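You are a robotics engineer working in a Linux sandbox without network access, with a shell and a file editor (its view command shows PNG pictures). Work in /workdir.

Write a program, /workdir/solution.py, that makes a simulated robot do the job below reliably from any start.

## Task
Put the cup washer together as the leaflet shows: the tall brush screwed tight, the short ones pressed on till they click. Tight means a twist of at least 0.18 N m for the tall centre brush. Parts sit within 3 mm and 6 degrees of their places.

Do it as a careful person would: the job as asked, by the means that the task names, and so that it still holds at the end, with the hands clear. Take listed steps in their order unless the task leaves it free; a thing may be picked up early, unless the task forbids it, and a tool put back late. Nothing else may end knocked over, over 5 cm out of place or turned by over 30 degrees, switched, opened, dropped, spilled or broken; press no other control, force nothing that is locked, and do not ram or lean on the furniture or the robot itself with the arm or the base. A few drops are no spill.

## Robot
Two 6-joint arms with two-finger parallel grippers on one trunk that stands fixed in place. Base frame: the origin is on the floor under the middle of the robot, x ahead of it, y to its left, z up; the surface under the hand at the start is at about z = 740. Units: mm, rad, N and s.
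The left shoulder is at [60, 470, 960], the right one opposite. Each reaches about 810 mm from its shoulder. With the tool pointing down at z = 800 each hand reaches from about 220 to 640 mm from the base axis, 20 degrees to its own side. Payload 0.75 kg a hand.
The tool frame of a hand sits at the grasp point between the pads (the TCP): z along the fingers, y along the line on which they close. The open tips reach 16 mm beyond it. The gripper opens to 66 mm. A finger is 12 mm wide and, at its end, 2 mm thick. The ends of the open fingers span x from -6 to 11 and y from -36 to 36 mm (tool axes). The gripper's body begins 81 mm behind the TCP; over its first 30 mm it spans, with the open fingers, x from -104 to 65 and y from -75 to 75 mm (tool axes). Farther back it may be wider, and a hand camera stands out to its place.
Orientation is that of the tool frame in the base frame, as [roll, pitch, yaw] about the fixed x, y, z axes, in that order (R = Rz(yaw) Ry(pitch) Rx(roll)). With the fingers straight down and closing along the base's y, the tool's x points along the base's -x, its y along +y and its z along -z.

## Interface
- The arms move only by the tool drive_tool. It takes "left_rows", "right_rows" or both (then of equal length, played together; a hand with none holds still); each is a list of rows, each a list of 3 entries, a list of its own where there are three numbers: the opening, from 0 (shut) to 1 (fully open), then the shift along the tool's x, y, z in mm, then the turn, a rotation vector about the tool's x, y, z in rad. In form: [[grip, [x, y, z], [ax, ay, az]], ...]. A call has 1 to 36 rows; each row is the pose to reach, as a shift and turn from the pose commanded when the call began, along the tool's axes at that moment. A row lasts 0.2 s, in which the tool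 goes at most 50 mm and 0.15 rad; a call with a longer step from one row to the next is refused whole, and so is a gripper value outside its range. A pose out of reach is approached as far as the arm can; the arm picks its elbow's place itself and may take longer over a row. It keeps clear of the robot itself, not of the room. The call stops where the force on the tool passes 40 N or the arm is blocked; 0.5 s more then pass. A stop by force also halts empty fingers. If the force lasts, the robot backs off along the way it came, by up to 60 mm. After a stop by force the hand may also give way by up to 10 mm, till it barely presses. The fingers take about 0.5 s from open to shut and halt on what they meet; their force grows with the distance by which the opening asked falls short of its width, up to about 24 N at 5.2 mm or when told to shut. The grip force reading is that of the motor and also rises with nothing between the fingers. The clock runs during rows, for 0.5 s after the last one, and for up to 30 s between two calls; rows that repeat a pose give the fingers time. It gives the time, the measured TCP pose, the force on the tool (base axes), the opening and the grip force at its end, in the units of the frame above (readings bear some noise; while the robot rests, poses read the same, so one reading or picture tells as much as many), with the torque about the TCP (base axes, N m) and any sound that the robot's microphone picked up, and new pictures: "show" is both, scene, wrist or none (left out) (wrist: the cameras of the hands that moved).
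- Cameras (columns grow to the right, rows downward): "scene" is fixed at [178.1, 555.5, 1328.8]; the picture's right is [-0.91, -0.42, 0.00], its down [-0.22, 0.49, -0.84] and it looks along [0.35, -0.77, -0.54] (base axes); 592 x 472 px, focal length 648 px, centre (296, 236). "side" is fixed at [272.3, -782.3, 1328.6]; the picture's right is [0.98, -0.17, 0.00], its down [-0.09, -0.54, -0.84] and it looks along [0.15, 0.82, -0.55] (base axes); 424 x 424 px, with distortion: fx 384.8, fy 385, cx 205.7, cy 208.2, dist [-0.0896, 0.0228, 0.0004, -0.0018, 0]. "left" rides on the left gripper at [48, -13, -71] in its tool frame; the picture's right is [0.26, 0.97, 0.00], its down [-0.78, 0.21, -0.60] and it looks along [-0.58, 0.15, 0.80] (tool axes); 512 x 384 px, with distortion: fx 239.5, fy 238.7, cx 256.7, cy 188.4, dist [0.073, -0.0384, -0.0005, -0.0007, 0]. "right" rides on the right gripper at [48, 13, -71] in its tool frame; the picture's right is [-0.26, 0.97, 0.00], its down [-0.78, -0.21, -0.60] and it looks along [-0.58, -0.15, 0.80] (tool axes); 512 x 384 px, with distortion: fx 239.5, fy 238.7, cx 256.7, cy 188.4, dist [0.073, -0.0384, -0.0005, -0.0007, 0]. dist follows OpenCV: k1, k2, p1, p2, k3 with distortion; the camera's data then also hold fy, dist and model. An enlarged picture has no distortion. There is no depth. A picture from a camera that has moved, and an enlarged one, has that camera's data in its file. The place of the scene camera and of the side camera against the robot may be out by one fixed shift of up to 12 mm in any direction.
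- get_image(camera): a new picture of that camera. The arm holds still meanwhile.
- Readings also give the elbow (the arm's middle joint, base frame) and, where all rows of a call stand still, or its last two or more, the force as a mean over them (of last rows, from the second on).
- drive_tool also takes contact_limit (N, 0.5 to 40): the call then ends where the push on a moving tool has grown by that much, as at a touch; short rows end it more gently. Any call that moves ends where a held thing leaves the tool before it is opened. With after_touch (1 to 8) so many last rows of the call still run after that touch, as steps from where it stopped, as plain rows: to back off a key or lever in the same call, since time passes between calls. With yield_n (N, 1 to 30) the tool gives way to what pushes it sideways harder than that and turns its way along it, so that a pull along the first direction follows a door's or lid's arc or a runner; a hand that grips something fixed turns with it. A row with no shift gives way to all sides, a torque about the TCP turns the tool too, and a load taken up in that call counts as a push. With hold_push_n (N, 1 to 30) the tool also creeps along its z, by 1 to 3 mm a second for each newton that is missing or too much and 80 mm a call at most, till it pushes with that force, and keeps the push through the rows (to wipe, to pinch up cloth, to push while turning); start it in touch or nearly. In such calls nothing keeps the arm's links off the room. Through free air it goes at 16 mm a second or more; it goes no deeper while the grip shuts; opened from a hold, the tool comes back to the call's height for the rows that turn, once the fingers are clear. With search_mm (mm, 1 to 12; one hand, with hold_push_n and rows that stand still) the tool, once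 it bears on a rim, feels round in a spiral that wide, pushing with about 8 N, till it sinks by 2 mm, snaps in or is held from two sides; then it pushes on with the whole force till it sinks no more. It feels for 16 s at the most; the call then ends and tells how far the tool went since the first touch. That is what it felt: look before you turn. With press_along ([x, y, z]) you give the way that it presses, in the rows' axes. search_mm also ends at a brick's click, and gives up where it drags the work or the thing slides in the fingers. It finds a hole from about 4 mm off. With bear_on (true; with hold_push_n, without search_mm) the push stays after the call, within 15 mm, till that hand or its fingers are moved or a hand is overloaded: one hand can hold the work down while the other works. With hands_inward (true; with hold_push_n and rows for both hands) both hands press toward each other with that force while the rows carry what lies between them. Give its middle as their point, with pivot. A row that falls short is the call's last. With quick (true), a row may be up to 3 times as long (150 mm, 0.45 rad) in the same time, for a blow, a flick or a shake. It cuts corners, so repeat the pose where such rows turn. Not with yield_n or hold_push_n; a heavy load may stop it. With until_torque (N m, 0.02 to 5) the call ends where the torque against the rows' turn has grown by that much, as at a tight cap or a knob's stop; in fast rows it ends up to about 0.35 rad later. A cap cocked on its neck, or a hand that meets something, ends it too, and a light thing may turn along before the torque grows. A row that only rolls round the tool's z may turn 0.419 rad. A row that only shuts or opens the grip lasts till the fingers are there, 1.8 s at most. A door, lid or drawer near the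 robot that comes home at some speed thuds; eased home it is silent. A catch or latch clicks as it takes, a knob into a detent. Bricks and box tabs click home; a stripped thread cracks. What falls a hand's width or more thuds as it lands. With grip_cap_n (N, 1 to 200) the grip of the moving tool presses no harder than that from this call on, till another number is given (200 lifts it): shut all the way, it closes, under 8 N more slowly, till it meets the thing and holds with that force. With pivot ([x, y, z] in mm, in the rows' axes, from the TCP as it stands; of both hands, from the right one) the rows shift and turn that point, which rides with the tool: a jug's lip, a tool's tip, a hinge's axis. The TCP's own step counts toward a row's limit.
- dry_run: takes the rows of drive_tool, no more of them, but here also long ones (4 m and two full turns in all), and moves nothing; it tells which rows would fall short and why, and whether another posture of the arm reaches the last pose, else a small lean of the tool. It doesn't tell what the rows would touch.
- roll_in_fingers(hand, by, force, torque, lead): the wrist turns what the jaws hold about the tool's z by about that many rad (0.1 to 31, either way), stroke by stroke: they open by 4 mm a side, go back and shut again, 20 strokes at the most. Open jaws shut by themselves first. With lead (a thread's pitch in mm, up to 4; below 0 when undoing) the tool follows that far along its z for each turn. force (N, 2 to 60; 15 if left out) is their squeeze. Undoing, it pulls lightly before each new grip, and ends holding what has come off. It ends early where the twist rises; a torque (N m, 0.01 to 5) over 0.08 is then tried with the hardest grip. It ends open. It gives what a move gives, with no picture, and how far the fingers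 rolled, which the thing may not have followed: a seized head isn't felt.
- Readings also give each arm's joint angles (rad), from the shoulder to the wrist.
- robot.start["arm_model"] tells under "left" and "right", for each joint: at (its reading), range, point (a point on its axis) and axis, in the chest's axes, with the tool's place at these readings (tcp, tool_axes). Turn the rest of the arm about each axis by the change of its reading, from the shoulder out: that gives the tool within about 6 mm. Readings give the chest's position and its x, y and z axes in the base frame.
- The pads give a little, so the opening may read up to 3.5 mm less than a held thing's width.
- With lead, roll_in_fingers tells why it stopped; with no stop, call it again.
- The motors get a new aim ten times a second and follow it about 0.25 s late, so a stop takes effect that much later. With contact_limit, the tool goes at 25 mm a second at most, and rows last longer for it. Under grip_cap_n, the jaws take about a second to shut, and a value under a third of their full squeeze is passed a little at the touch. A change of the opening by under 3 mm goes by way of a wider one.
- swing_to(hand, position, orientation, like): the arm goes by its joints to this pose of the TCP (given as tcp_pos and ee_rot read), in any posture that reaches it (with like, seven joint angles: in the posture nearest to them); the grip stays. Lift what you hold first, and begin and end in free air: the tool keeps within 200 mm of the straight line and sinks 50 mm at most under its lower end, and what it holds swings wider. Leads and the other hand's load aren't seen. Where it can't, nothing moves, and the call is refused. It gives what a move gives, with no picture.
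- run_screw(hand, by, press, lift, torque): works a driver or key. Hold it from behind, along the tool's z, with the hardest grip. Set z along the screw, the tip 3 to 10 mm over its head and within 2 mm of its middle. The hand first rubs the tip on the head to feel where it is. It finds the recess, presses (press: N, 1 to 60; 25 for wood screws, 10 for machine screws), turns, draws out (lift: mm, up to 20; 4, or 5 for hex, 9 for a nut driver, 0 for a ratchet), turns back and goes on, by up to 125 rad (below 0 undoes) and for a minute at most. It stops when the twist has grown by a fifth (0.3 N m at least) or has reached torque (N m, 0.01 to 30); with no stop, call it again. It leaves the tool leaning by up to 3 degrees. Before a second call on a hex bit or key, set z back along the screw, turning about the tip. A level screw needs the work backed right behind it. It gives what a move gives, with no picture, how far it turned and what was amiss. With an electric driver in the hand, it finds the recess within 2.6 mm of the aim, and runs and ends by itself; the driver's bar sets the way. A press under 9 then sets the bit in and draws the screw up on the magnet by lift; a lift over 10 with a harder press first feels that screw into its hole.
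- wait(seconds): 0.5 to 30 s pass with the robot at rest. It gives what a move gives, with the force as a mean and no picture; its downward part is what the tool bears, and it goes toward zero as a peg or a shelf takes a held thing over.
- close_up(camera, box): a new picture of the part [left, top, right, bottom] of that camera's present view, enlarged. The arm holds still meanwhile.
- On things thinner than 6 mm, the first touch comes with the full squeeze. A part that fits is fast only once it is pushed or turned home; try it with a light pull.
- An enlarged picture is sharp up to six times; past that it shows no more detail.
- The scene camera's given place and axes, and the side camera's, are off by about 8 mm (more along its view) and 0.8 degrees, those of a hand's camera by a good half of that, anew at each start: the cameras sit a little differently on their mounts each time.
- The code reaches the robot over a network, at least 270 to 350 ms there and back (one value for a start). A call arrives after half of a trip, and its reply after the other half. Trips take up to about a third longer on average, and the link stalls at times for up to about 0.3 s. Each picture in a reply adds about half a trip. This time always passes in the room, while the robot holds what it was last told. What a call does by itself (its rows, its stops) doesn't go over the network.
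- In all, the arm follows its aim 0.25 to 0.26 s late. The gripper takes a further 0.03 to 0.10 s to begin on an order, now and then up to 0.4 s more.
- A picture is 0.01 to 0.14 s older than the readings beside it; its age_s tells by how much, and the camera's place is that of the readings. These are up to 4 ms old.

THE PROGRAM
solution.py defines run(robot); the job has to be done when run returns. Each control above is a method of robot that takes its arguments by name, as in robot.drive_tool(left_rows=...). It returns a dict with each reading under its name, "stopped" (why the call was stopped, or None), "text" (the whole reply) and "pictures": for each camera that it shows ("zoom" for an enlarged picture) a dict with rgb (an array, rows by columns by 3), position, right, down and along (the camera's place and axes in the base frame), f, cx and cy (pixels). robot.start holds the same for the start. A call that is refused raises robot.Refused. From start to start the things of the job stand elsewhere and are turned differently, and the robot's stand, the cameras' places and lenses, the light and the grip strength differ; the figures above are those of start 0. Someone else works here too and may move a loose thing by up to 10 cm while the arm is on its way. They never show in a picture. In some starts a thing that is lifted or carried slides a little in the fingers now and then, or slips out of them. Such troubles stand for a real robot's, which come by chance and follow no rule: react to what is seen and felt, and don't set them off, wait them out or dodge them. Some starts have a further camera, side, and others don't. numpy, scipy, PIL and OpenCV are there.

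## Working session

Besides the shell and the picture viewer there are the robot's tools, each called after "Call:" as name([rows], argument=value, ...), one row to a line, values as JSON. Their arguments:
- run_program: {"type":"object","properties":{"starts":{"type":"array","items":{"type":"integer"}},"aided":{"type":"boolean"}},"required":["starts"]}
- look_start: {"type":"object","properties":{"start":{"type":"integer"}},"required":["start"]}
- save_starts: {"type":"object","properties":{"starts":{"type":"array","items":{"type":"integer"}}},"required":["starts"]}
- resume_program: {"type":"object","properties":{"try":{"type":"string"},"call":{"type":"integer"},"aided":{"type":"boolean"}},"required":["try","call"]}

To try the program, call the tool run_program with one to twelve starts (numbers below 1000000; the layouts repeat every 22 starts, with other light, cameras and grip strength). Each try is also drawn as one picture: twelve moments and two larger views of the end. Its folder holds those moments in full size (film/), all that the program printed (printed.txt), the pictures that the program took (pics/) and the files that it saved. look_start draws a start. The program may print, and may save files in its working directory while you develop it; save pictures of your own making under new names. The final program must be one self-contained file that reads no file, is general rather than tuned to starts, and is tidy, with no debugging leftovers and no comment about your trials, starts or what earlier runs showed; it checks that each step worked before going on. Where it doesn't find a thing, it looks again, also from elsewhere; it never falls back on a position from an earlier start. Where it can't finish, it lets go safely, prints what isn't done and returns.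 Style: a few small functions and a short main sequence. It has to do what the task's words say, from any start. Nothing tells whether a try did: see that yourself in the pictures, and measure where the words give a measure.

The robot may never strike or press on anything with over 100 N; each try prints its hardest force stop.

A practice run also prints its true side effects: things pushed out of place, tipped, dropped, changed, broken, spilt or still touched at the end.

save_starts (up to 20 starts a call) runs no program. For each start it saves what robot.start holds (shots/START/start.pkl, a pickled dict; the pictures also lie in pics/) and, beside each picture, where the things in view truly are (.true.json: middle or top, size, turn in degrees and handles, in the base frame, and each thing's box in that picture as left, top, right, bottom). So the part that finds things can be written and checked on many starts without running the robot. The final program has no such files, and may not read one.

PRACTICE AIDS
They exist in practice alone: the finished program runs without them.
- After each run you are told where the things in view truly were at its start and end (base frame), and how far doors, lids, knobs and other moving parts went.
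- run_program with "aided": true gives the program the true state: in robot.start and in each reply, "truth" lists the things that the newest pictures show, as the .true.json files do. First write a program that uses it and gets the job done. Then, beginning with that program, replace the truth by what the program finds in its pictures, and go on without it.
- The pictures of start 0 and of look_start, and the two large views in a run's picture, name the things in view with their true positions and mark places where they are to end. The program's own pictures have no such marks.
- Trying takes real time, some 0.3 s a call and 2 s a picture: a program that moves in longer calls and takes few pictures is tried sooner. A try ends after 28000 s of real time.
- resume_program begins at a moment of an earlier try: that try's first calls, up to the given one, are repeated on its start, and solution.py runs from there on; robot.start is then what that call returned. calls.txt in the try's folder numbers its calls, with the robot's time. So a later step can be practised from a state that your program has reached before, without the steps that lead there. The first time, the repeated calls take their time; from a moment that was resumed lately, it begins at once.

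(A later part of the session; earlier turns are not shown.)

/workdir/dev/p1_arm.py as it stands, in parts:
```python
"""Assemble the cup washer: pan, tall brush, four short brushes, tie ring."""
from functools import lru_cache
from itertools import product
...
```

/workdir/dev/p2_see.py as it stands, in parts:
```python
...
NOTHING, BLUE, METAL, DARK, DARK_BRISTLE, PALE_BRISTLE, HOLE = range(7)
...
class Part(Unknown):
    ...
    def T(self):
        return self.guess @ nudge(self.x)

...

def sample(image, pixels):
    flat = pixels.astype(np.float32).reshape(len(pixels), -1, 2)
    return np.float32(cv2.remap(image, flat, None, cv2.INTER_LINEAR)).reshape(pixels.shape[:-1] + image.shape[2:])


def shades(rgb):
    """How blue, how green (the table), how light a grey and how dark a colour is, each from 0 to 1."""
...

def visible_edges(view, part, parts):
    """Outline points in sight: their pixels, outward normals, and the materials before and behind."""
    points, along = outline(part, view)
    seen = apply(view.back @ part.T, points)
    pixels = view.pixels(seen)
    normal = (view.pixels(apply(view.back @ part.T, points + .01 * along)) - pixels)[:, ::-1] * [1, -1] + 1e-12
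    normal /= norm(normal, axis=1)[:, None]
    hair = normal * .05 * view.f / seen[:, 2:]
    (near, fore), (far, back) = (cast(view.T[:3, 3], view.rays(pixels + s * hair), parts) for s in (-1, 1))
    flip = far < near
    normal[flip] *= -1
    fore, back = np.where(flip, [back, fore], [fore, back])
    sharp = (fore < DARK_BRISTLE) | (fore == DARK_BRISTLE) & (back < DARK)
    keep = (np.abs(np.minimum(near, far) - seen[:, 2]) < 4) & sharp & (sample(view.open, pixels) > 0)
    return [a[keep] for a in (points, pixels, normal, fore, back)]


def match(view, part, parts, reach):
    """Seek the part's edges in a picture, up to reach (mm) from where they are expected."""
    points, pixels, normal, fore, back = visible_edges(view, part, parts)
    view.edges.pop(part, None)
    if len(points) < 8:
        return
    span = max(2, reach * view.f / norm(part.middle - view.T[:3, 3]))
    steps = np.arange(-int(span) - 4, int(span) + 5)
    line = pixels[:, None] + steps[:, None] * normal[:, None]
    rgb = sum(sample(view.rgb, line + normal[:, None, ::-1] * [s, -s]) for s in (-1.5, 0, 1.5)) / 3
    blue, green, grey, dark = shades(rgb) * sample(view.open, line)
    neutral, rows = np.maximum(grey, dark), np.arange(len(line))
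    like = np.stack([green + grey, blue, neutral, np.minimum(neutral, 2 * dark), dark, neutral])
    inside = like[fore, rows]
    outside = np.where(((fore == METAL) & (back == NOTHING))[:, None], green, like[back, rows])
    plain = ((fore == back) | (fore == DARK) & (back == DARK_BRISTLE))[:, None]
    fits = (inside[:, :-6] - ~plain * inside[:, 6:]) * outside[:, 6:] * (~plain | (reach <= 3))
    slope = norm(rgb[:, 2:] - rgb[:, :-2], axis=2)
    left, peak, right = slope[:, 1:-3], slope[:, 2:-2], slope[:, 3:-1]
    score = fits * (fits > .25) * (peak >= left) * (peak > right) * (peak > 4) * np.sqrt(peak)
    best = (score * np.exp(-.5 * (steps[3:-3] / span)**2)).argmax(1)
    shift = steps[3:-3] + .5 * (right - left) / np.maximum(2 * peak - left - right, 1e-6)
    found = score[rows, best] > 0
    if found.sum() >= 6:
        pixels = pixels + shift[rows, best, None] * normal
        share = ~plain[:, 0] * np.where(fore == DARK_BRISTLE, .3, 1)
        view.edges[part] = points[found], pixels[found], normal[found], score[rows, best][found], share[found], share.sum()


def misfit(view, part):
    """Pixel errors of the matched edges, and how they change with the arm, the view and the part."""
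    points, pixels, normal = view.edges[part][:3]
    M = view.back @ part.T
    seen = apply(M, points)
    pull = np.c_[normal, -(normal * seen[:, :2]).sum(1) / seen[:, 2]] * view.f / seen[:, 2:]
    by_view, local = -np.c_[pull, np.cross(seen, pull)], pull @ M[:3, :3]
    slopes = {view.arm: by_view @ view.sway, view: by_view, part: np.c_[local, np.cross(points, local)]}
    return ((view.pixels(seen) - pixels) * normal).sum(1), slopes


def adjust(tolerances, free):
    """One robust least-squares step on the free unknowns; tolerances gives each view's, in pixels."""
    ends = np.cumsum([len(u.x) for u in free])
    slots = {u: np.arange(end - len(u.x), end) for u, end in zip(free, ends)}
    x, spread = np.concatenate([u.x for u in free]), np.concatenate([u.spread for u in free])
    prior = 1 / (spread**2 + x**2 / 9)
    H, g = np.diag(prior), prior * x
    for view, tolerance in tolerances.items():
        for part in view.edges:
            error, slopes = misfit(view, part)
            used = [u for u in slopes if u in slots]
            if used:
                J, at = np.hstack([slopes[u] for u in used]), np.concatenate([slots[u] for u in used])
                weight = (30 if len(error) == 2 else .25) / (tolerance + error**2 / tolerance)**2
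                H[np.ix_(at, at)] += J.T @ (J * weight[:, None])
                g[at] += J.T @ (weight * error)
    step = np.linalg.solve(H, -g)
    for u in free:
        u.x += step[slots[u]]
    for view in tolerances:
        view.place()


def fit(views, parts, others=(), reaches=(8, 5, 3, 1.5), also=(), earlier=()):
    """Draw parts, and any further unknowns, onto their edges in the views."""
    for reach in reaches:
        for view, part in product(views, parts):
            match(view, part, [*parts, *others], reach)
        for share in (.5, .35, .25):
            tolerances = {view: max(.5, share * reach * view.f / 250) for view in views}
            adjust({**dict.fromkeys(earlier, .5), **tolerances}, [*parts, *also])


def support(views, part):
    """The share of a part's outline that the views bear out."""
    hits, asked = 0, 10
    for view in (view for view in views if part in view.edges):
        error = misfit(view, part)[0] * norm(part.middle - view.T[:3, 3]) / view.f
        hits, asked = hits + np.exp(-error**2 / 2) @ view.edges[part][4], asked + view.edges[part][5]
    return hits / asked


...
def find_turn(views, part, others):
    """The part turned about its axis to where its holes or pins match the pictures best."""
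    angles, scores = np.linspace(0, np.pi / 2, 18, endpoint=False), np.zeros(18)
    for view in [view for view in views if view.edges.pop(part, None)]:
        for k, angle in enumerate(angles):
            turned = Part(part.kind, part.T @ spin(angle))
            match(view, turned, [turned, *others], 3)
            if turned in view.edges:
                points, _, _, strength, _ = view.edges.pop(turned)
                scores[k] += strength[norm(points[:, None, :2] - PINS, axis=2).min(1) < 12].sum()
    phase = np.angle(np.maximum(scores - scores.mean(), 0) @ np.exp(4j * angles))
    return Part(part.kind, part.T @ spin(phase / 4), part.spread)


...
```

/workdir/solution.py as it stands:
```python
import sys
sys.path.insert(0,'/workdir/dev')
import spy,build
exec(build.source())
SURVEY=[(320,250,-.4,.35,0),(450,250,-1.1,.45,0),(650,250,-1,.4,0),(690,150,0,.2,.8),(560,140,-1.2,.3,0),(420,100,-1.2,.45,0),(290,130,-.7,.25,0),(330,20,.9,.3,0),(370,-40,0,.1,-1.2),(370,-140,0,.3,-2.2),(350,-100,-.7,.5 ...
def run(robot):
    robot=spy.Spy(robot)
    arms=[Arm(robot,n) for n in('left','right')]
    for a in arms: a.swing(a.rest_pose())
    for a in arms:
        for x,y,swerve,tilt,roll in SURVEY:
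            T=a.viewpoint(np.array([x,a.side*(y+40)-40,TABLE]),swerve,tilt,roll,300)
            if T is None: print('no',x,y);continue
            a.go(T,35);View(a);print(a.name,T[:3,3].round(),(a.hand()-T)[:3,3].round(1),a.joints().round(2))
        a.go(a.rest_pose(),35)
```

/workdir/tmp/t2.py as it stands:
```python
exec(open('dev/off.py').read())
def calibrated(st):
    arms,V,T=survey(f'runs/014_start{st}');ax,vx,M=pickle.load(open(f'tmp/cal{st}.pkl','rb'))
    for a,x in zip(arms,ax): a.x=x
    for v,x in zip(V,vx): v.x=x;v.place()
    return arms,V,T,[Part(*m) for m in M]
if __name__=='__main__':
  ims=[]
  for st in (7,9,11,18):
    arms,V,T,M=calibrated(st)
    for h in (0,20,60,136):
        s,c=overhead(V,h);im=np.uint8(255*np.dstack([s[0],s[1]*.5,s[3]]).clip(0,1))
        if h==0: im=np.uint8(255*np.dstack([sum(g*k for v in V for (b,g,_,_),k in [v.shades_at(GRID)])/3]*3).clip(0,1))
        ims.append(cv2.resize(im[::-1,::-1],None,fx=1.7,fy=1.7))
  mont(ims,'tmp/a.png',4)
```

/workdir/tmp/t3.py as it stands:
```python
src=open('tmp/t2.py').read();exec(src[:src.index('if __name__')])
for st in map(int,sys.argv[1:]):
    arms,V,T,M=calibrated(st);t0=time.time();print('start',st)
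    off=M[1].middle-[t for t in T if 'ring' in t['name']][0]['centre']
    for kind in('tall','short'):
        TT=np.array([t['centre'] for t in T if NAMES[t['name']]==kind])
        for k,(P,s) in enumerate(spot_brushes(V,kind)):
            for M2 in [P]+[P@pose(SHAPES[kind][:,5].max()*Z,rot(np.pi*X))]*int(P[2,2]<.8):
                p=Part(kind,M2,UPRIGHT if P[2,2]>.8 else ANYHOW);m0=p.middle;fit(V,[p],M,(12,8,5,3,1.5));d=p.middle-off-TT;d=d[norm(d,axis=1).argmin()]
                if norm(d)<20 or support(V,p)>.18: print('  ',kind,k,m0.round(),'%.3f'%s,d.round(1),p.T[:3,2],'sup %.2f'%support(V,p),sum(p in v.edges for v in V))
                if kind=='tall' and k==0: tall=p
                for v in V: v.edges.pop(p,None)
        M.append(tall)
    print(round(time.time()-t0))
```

View /workdir/tmp/a.png

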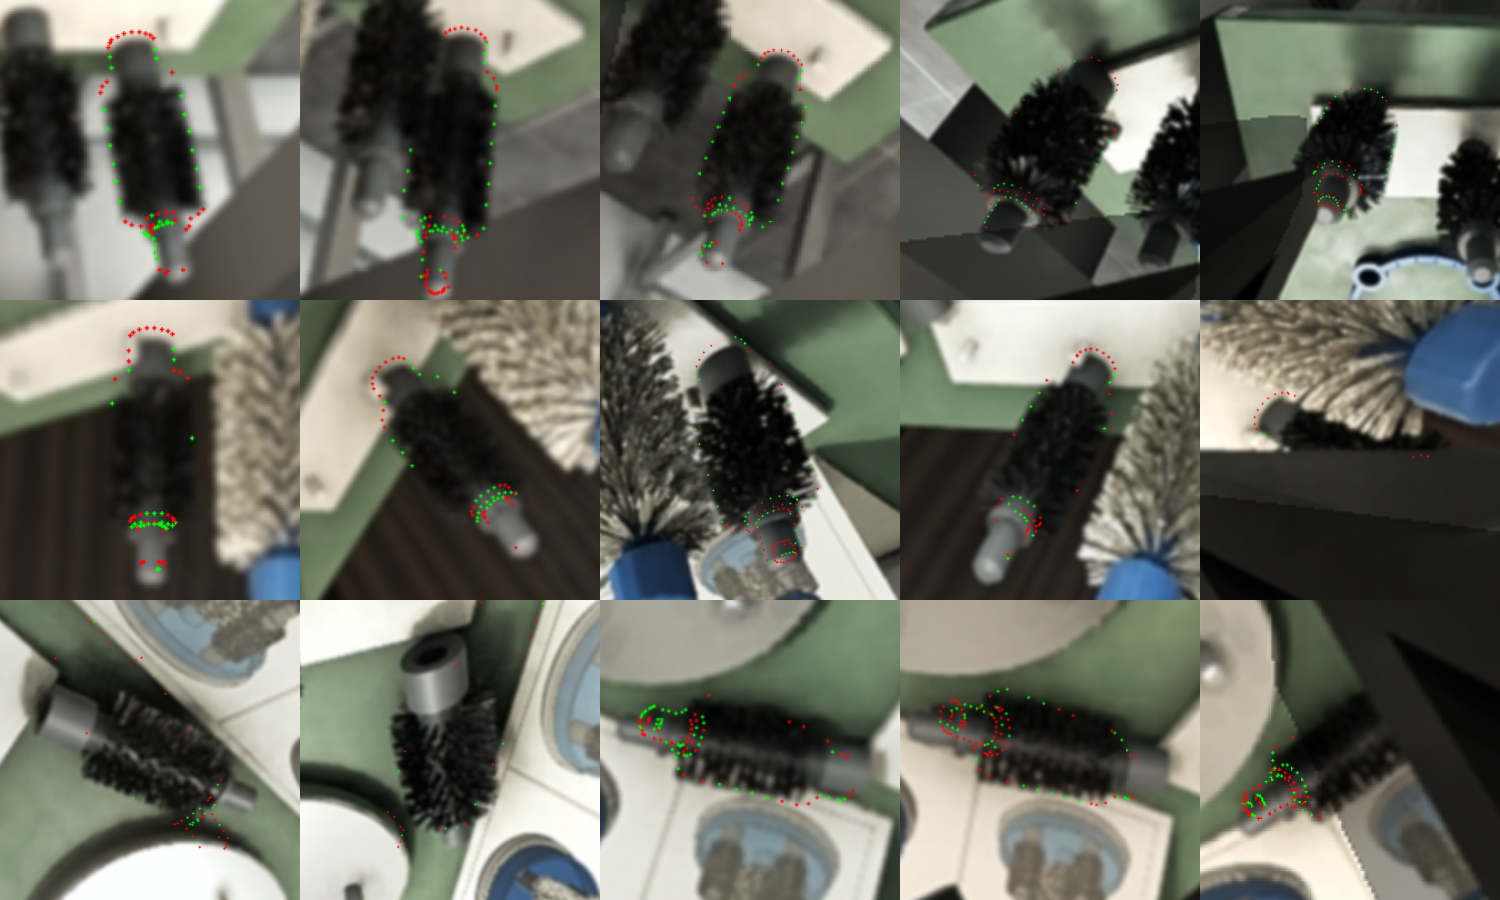

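```bash
cd /workdir && python - <<'E'
s=open('dev/p2_see.py').read()
a=s.index('def match(');b=s.index('def misfit')
s=s[:a]+'''def likeness(rgb, fore, back):
    """How well the colours 3 px before and behind each step of a line suit an edge's materials."""
    blue, green, grey, dark = shades(rgb)
    inner, outer, neutral = np.s_[:, :-6], np.s_[:, 6:], 1 - blue - green
    change = np.log((rgb[inner] + 4) / (rgb[outer] + 4))
    fore, back = fore[:, None], back[:, None]
    return np.select(
        [(fore == BLUE) & (back == BLUE), fore == BLUE, fore == DARK_BRISTLE, back == BLUE,
         (fore == METAL) & (back == NOTHING), back == DARK_BRISTLE, fore == DARK],
        [blue[inner] * blue[outer], (blue[inner] - blue[outer]) * np.maximum(green + grey, back > BLUE)[outer],
         dark[inner] - dark[outer], blue[outer] - blue[inner], green[outer] - green[inner],
         neutral[inner] * np.minimum(2 * change.mean(2), 1),
         np.minimum(neutral, (210 - rgb[..., 1]) / 80)[inner] * np.minimum(2 * norm(change, axis=2), 1)],
        neutral[inner])


def match(view, part, parts, reach):
    """Seek the part's edges in a picture, up to reach (mm) from where they are expected."""
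    points, pixels, normal, fore, back = visible_edges(view, part, parts, reach <= 3)
    view.edges.pop(part, None)
    if len(points) < 8:
        return
    span = max(2, reach * view.f / norm(part.middle - view.T[:3, 3]))
    steps = np.arange(-int(span) - 4, int(span) + 5)
    line = pixels[:, None] + steps[:, None] * normal[:, None]
    rgb = sum(sample(view.rgb, line + normal[:, None, ::-1] * [s, -s]) for s in (-1.5, 0, 1.5)) / 3
    sight = sample(view.open, line)
    fits = likeness(rgb, fore, back) * sight[:, :-6] * sight[:, 6:]
    slope = norm(rgb[:, 2:] - rgb[:, :-2], axis=2)
    left, peak, right = slope[:, 1:-3], slope[:, 2:-2], slope[:, 3:-1]
    score = fits * (fits > .25) * (peak >= left) * (peak > right) * (peak > 4) * np.sqrt(peak)
    best = np.arange(len(line)), (score * np.exp(-.5 * (steps[3:-3] / span)**2)).argmax(1)
    shift = steps[3:-3] + .5 * (right - left) / np.maximum(2 * peak - left - right, 1e-6)
    share = (fore != back) * np.where(fore == DARK_BRISTLE, .5, 1)
    edges = points, pixels + shift[best][:, None] * normal, normal, score[best], share
    view.edges[part] = Edges(*(a[score[best] > 0] for a in edges), share.sum())


'''+s[b:]
s=s.replace("def visible_edges(view, part, parts):","def visible_edges(view, part, parts, creases):")
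s=s.replace("    sharp = (fore < DARK_BRISTLE) | (fore == DARK_BRISTLE) & (back < DARK)\n","    sharp = np.where(fore == back, creases & (fore < DARK), (fore <= DARK) | (fore == DARK_BRISTLE) & (back < DARK))\n")
s=s.replace('def sample(image','Edges = namedtuple("Edges", "points pixels normal strength share sought", defaults=(None,) * 3)\n\n\ndef sample(image')
s=s.replace("view.edges[part][4], asked + view.edges[part][5]","view.edges[part].share, asked + view.edges[part].sought")
s=s.replace('''                points, _, _, strength, _ = view.edges.pop(turned)
                scores[k] += strength[norm(points[:, None, :2]''','''                edges = view.edges.pop(turned)
                scores[k] += edges.strength[norm(edges.points[:, None, :2]''')
s=s.replace("(30 if len(error) == 2 else .25)","(30 if view.edges[part].strength is None else .25)")
s=s.replace("for share in (.5, .35, .25):","for share in (1, .6, .35):")
open('dev/p2_see.py','w').write(s)
s=open('dev/p1_arm.py').read().replace("from functools","from collections import namedtuple\nfrom functools");open('dev/p1_arm.py','w').write(s)
E
sed -i 's/support(V,p)>.18:/support(V,p)>.25:/' tmp/t3.py; python tmp/t3.py 7 9 > tmp/o1 & python tmp/t3.py 11 18; wait; cat tmp/o1
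```

```text
start 11
   tall 0 [460.  56. 818.] 0.167 [-1.7 -0.3  2.9] [-0. -0.  1.] sup 0.46 19
   tall 3 [ 672. -180.  766.] 0.156 [ 212.3 -233.9  -49.4] [ 0.05 -1.   -0.04] sup 0.25 20
   short 0 [384.  60. 802.] 0.240 [-0.7  0.1  1.5] [-0. -0.  1.] sup 0.50 19
   short 1 [612.  72. 802.] 0.122 [-0.6  0.6  2.6] [-0. -0.  1.] sup 0.38 19
   short 2 [292.  92. 802.] 0.055 [-1.5 -0.7  1.4] [-0. -0.  1.] sup 0.39 15
   short 3 [300. 124. 802.] 0.007 [-0.8 18.3  5.6] [-0.  0.  1.] sup 0.13 15
   short 9 [544. -16. 770.] 0.214 [-1.8  5.1 -3.6] [-0.16 -0.91  0.39] sup 0.20 23
   short 9 [544. -16. 770.] 0.214 [-3.3  4.8  0.7] [ 0.13  0.93 -0.35] sup 0.25 23
32
start 18
   tall 0 [508. 204. 818.] 0.358 [0.2 0.7 0.5] [-0. -0.  1.] sup 0.54 9
   tall 1 [524. 240. 818.] 0.014 [0.2 0.8 0.6] [-0. -0.  1.] sup 0.54 9
   tall 3 [724. -28. 766.] 0.197 [ 209.2 -235.2  -43.7] [ 0.04 -1.    0.03] sup 0.26 17
   short 0 [348. 240. 802.] 0.192 [ 0.3 -4.1 -1.1] [-0. -0.  1.] sup 0.20 9
   short 1 [436. 200. 802.] 0.190 [-0.5 -1.3  0.8] [-0. -0.  1.] sup 0.42 14
   short 2 [660. 220. 802.] 0.130 [0.3 0.2 1.5] [-0. -0.  1.] sup 0.46 12
   short 3 [580. 236. 802.] 0.047 [-0.2  0.4  1.3] [-0. -0.  1.] sup 0.44 12
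32
start 7
   tall 0 [412. 108. 818.] 0.187 [-0.6  1.7  0.2] [-0. -0.  1.] sup 0.69 16
   tall 4 [ 320. -328.  777.] 0.046 [ -91.4 -438.5  -48. ] [ 0.02  0.91 -0.41] sup 0.25 12
   short 0 [284. 132. 802.] 0.184 [-1.2  0.4 -0.1] [-0. -0.  1.] sup 0.48 13
   short 1 [344. 108. 802.] 0.165 [-0.8  0.8 -0.3] [-0. -0.  1.] sup 0.55 17
   short 2 [484. 136. 802.] 0.084 [-0.5  2.  -0.4] [-0.  0.  1.] sup 0.51 17
   short 9 [576.  36. 770.] 0.059 [-0.5  5.5  0.7] [-0.25 -0.89  0.39] sup 0.15 24
   short 9 [576.  36. 770.] 0.059 [-0.6  4.5  0.7] [ 0.24  0.9  -0.36] sup 0.18 24
32
start 9
   tall 0 [496. 164. 818.] 0.265 [ 2.1 -1.   0.9] [-0. -0.  1.] sup 0.55 13
   tall 1 [512. 200. 818.] 0.006 [ 2.1 -0.4  0.9] [-0. -0.  1.] sup 0.54 13
   short 0 [408. 180. 802.] 0.224 [ 1.4 -0.1  0.5] [-0. -0.  1.] sup 0.37 16
   short 1 [300. 196. 802.] 0.118 [1.5 0.6 0.5] [-0. -0.  1.] sup 0.41 11
   short 2 [508.  88. 802.] 0.083 [ 0.6 -1.7  0. ] [ 0. -0.  1.] sup 0.53 18
   short 3 [696. 172. 802.] 0.067 [ 1.2 -3.6  0.4] [-0. -0.  1.] sup 0.44 12
32
```

```bash
cd /workdir && ls && wc -l dev/*.py solution.py
```

```text
dev
pics
runs
shots
solution.py
start0
tmp
tools
    5 dev/build.py
   24 dev/off.py
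  232 dev/p1_arm.py
  412 dev/p2_see.py
   42 dev/spy.py
   15 solution.py
  730 total
```

```bash
cd /workdir && cat dev/p1_arm.py
```

```text
"""Assemble the cup washer: pan, tall brush, four short brushes, tie ring."""
from collections import namedtuple
from functools import lru_cache
from itertools import product

import cv2
import numpy as np
from numpy.linalg import inv, norm
from scipy import ndimage
from scipy.spatial.transform import Rotation

TABLE = 740.0
X, Y, Z = np.eye(3)


class Trouble(Exception):
    """A step that cannot be carried out."""


# ---------------------------------------------------------------- geometry

def rot(vector):
    return cv2.Rodrigues(np.asarray(vector, float))[0]


def pose(point, axes=np.eye(3)):
    T = np.eye(4)
    T[:3, :3], T[:3, 3] = axes, point
    return T


def twist(T):
    return np.r_[T[:3, 3], cv2.Rodrigues(T[:3, :3].copy())[0][:, 0]]


def nudge(x):
    return pose(x[:3], rot(x[3:]))


def spin(angle):
    return pose(0, rot(angle * Z))


def raised(T, height):
    return pose(height * Z) @ T


def apply(T, points):
    return points @ T[:3, :3].T + T[:3, 3]


def lean(heading, tilt, roll=0.0):
    """Tool axes with the fingers tilted from straight down toward a heading."""
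    return rot(heading * Z) @ rot((np.pi - tilt) * Y) @ rot(roll * Z)


class Unknown:
    """Corrections that the pictures determine, with their expected spread."""

    def __init__(self, spread):
        self.spread = np.array(spread, float)
        self.x = np.zeros(len(spread))


# -------------------------------------------------------------------- arms

AXES = np.array([Z, Y, Y, Z, Y, Z])
LINKS = np.array([0 * Z, [59.5, 0, 300], 300 * Z, 0 * Z, 0 * Z, 199.7 * Z])
STIFFNESS = np.array([100, 300, 400, 60, 110, 14])  # N m per rad


class Arm(Unknown):
    """One arm; its unknowns are joint offsets, joint flex and the camera's seat."""

    def __init__(self, robot, name):
        super().__init__([.03, .02, .03, .05, .04, .05] + [.02, .03, .1, .1] + [4] * 3 + [.006] * 3)
        self.robot, self.name, self.reply, self.grip = robot, name, robot.start, 1.0
        self.shoulder = np.add(robot.start["arm_model"][name]["point"][1], robot.start["chest position"])
        self.side = np.sign(self.shoulder[1])
        self.mount = pose([48, -13 * self.side, -71], rot((np.pi / 2 - .26 * self.side) * Z) @ rot(-.64 * X))
        self.command, self.heard = self.joints(), ""

    def chain(self, q):
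        """The tool's pose, and how far it sinks (m/rad) as each joint turns."""
        R, point, hinges = np.eye(3), self.shoulder, []
        for axis, link, angle in zip(AXES, LINKS, q):
            hinges.append((R @ axis, point))
            R = R @ rot(axis * angle)
            point = point + R @ link
        levers = [a[1] * (point[0] - p[0]) - a[0] * (point[1] - p[1]) for a, p in hinges]
        return pose(point, R), np.array(levers) / 1000

    def solve(self, T):
        """Joint angles for a pose; out of reach, the elbow stays all but straight."""
        wrist = apply(T, -LINKS[5]) - self.shoulder
        upper, fore, crook = norm(LINKS[1]), norm(LINKS[2]), np.arctan2(*LINKS[1, ::2])
        bend = np.arccos(np.clip((wrist @ wrist - upper**2 - fore**2) / (2 * upper * fore), -1, .98))
        waist = np.arctan2(wrist[1], wrist[0])
        lift = np.arctan2(norm(wrist[:2]), wrist[2]) - np.arctan2(fore * np.sin(bend), upper + fore * np.cos(bend))
        M = (rot(waist * Z) @ rot((lift + bend) * Y)).T @ T[:3, :3]
        return np.array([waist, lift - crook, bend + crook, np.arctan2(M[1, 2], M[0, 2]),
                         np.arccos(np.clip(M[2, 2], -1, 1)), np.arctan2(M[2, 1], -M[2, 0])])

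    def reaches(self, T):
        q = self.solve(T)
        return np.all((q > [-2.5, -.8, .52, -2.2, .25, -2.85]) & (q < [2.5, 1.16, 2.6, 2.2, 2.08, 2.85]))

    def reading(self):
        turn = Rotation.from_euler("xyz", self.reply[self.name + "_ee_rot"])
        return pose(self.reply[self.name + "_tcp_pos"], turn.as_matrix())

    def joints(self):
        return self.solve(self.reading())

    def width(self):
        return self.reply[self.name + "_width"]

    def error(self, q, x):
        return x[:6] + np.r_[0, x[6:10], 0] * (self.chain(q)[1] - [0, .5, .3, 0, 0, 0])

    def eye(self, q, x):
        return self.chain(q + self.error(q, x))[0] @ self.mount @ nudge(x[10:])

    def hand(self):
        q = self.joints()
        return self.chain(q + self.error(q, self.x))[0]

    def aim(self, T):
        """The joint readings at which the hand truly has this pose."""
        q = self.solve(T)
        return q - self.error(q - self.x[:6], self.x)

    def heading(self, point):
        return np.arctan2(point[1] - self.shoulder[1], point[0] - self.shoulder[0])

    def slack(self, q):
        """Sag of each joint under its command, and the half width of its friction band."""
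        lever = self.chain(q)[1]
        load = np.array([1, lever[1] - lever[2], lever[2] - lever[4], lever[4]])
        sag = [0, load @ [-1, 61, 48, 18], 22 * load[2], 23 * lever[3], 23 * lever[4], 0]
        return np.array(sag) / 1000, np.array([2.3, load @ [10, 29, 17, 2], 5, 2.5, 3, 2.5]) / 1000

    def send(self, path, **options):
        for part in np.array_split(path, -(-len(path) // 20)):
            base = inv(self.chain(self.command)[0])
            steps = [twist(base @ self.chain(q)[0]).tolist() for q in part]
            rows = [[self.grip, step[:3], step[3:]] for step in steps]
            self.reply = self.robot.drive_tool(**{self.name + "_rows": rows}, **options)
            self.heard += self.reply["text"].partition("heard:")[2]
            self.command = part[-1]
            if self.reply["stopped"] or "out of reach" in self.reply["text"]:
                self.command = self.joints()
                return False
        return True

    def move(self, T, step=30.0, bias=0.0):
        """Go to a pose, each joint led by its friction, and rest there unstrained."""
        here = self.hand()
        first, last = self.solve(here), self.solve(T)
        a, b = (complex(*(M[:2, 3] - self.shoulder[:2])) for M in (here, T))
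        count = int(max(norm(T[:3, 3] - here[:3, 3]) / step, np.abs(last - first).sum() / .125)) + 1
        way, path = [], []
        for s in np.linspace(0, 1, count + 1):
            arc = a * (b / a)**s + complex(*self.shoulder[:2])
            point = arc.real, arc.imag, here[2, 3] + s * (T[2, 3] - here[2, 3])
            way.append(self.aim(pose(point, self.chain(first + s * (last - first))[0][:3, :3])))
        for before, q in zip(way, way[1:]):
            sag, friction = self.slack(q)
            lead = friction * np.clip((q - before) * count / .0015, -1, 1)**3 - sag + bias
            path += [q + lead] if path else [before + lead, q + lead]
        return self.send(path + [path[-1], q - sag + bias])

    def go(self, T, step=30.0):
        if not (self.move(T, step) or self.move(T, step / 3)):
            raise Trouble(f"the {self.name} arm is held up")

    def feel(self, T, back, distances, give=5.0):
        """Near a pose in small steps from the side `back`; how far short the hand stays."""
        bias = 0
        for distance in distances:
            goal = pose(distance * back) @ T
            free = self.move(goal, 3, bias)
            short = (self.hand() - T)[:3, 3] @ back
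            if not free or short - distance > give:
                break
            if short - distance < 3:
                bias += .5 * (self.aim(goal) - self.joints())
        return short

    def press(self, newtons):
        """Bear straight down for a moment, then ease off."""
        q = self.joints()
        levers, (sag, friction) = self.chain(q)[1], self.slack(q)
        strain = newtons * levers / STIFFNESS + friction * np.tanh(20 * levers)
        self.send([q - sag + s * strain for s in (.3, .5, .65, .8, .9, 1, 1)])
        self.jaws(0)

    def swing(self, T):
        q = self.aim(T)
        q -= self.slack(q)[0]
        goal = self.chain(q)[0]
        like = np.insert(q * np.where(AXES[:, 2], -self.side, 1), 2, 0)
        self.reply = self.robot.swing_to(hand=self.name, position=goal[:3, 3].tolist(), like=like.tolist(),
                                         orientation=Rotation.from_matrix(goal[:3, :3]).as_euler("xyz").tolist())
        self.command = q

    def jaws(self, width, **options):
        self.grip = width / 66
        q = self.joints()
        self.send([q - self.slack(q)[0]] * 3, **options)

    def rest_pose(self):
        point = self.shoulder + [300, 20 * self.side, 100]
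        return pose(point, lean(self.heading(point), .2))

    def leaning(self, point, angle):
        """A turn that leans the tool away from the shoulder, which lengthens the reach."""
        return rot(-angle * rot(self.heading(point) * Z) @ Y)

    def aloft(self, T, height):
        """The pose lifted to at least a height, and leaned as far as the reach needs."""
        point = np.r_[T[:2, 3], max(T[2, 3], height)]
        poses = [pose(point, self.leaning(point, angle) @ T[:3, :3]) for angle in np.arange(0, .9, .04)]
        return next((M for M in poses if self.solve(M)[2] > .5), poses[-1])

    def viewpoint(self, point, swerve, tilt, roll, nearest):
        """A pose above all the parts from which the camera sees a point past the fingers."""
        for angle, distance in product(np.arange(0, 1, .06), range(nearest, nearest + 200, 15)):
            R = self.leaning(point, angle) @ lean(self.heading(point) + self.side * swerve, tilt, self.side * roll)
            T = pose(point - R @ apply(self.mount, distance * np.array([0, -.4, .917])), R)
            if apply(T, hand_points(66))[:, 2].min() > TABLE + 195 and self.reaches(T):
                return T
```

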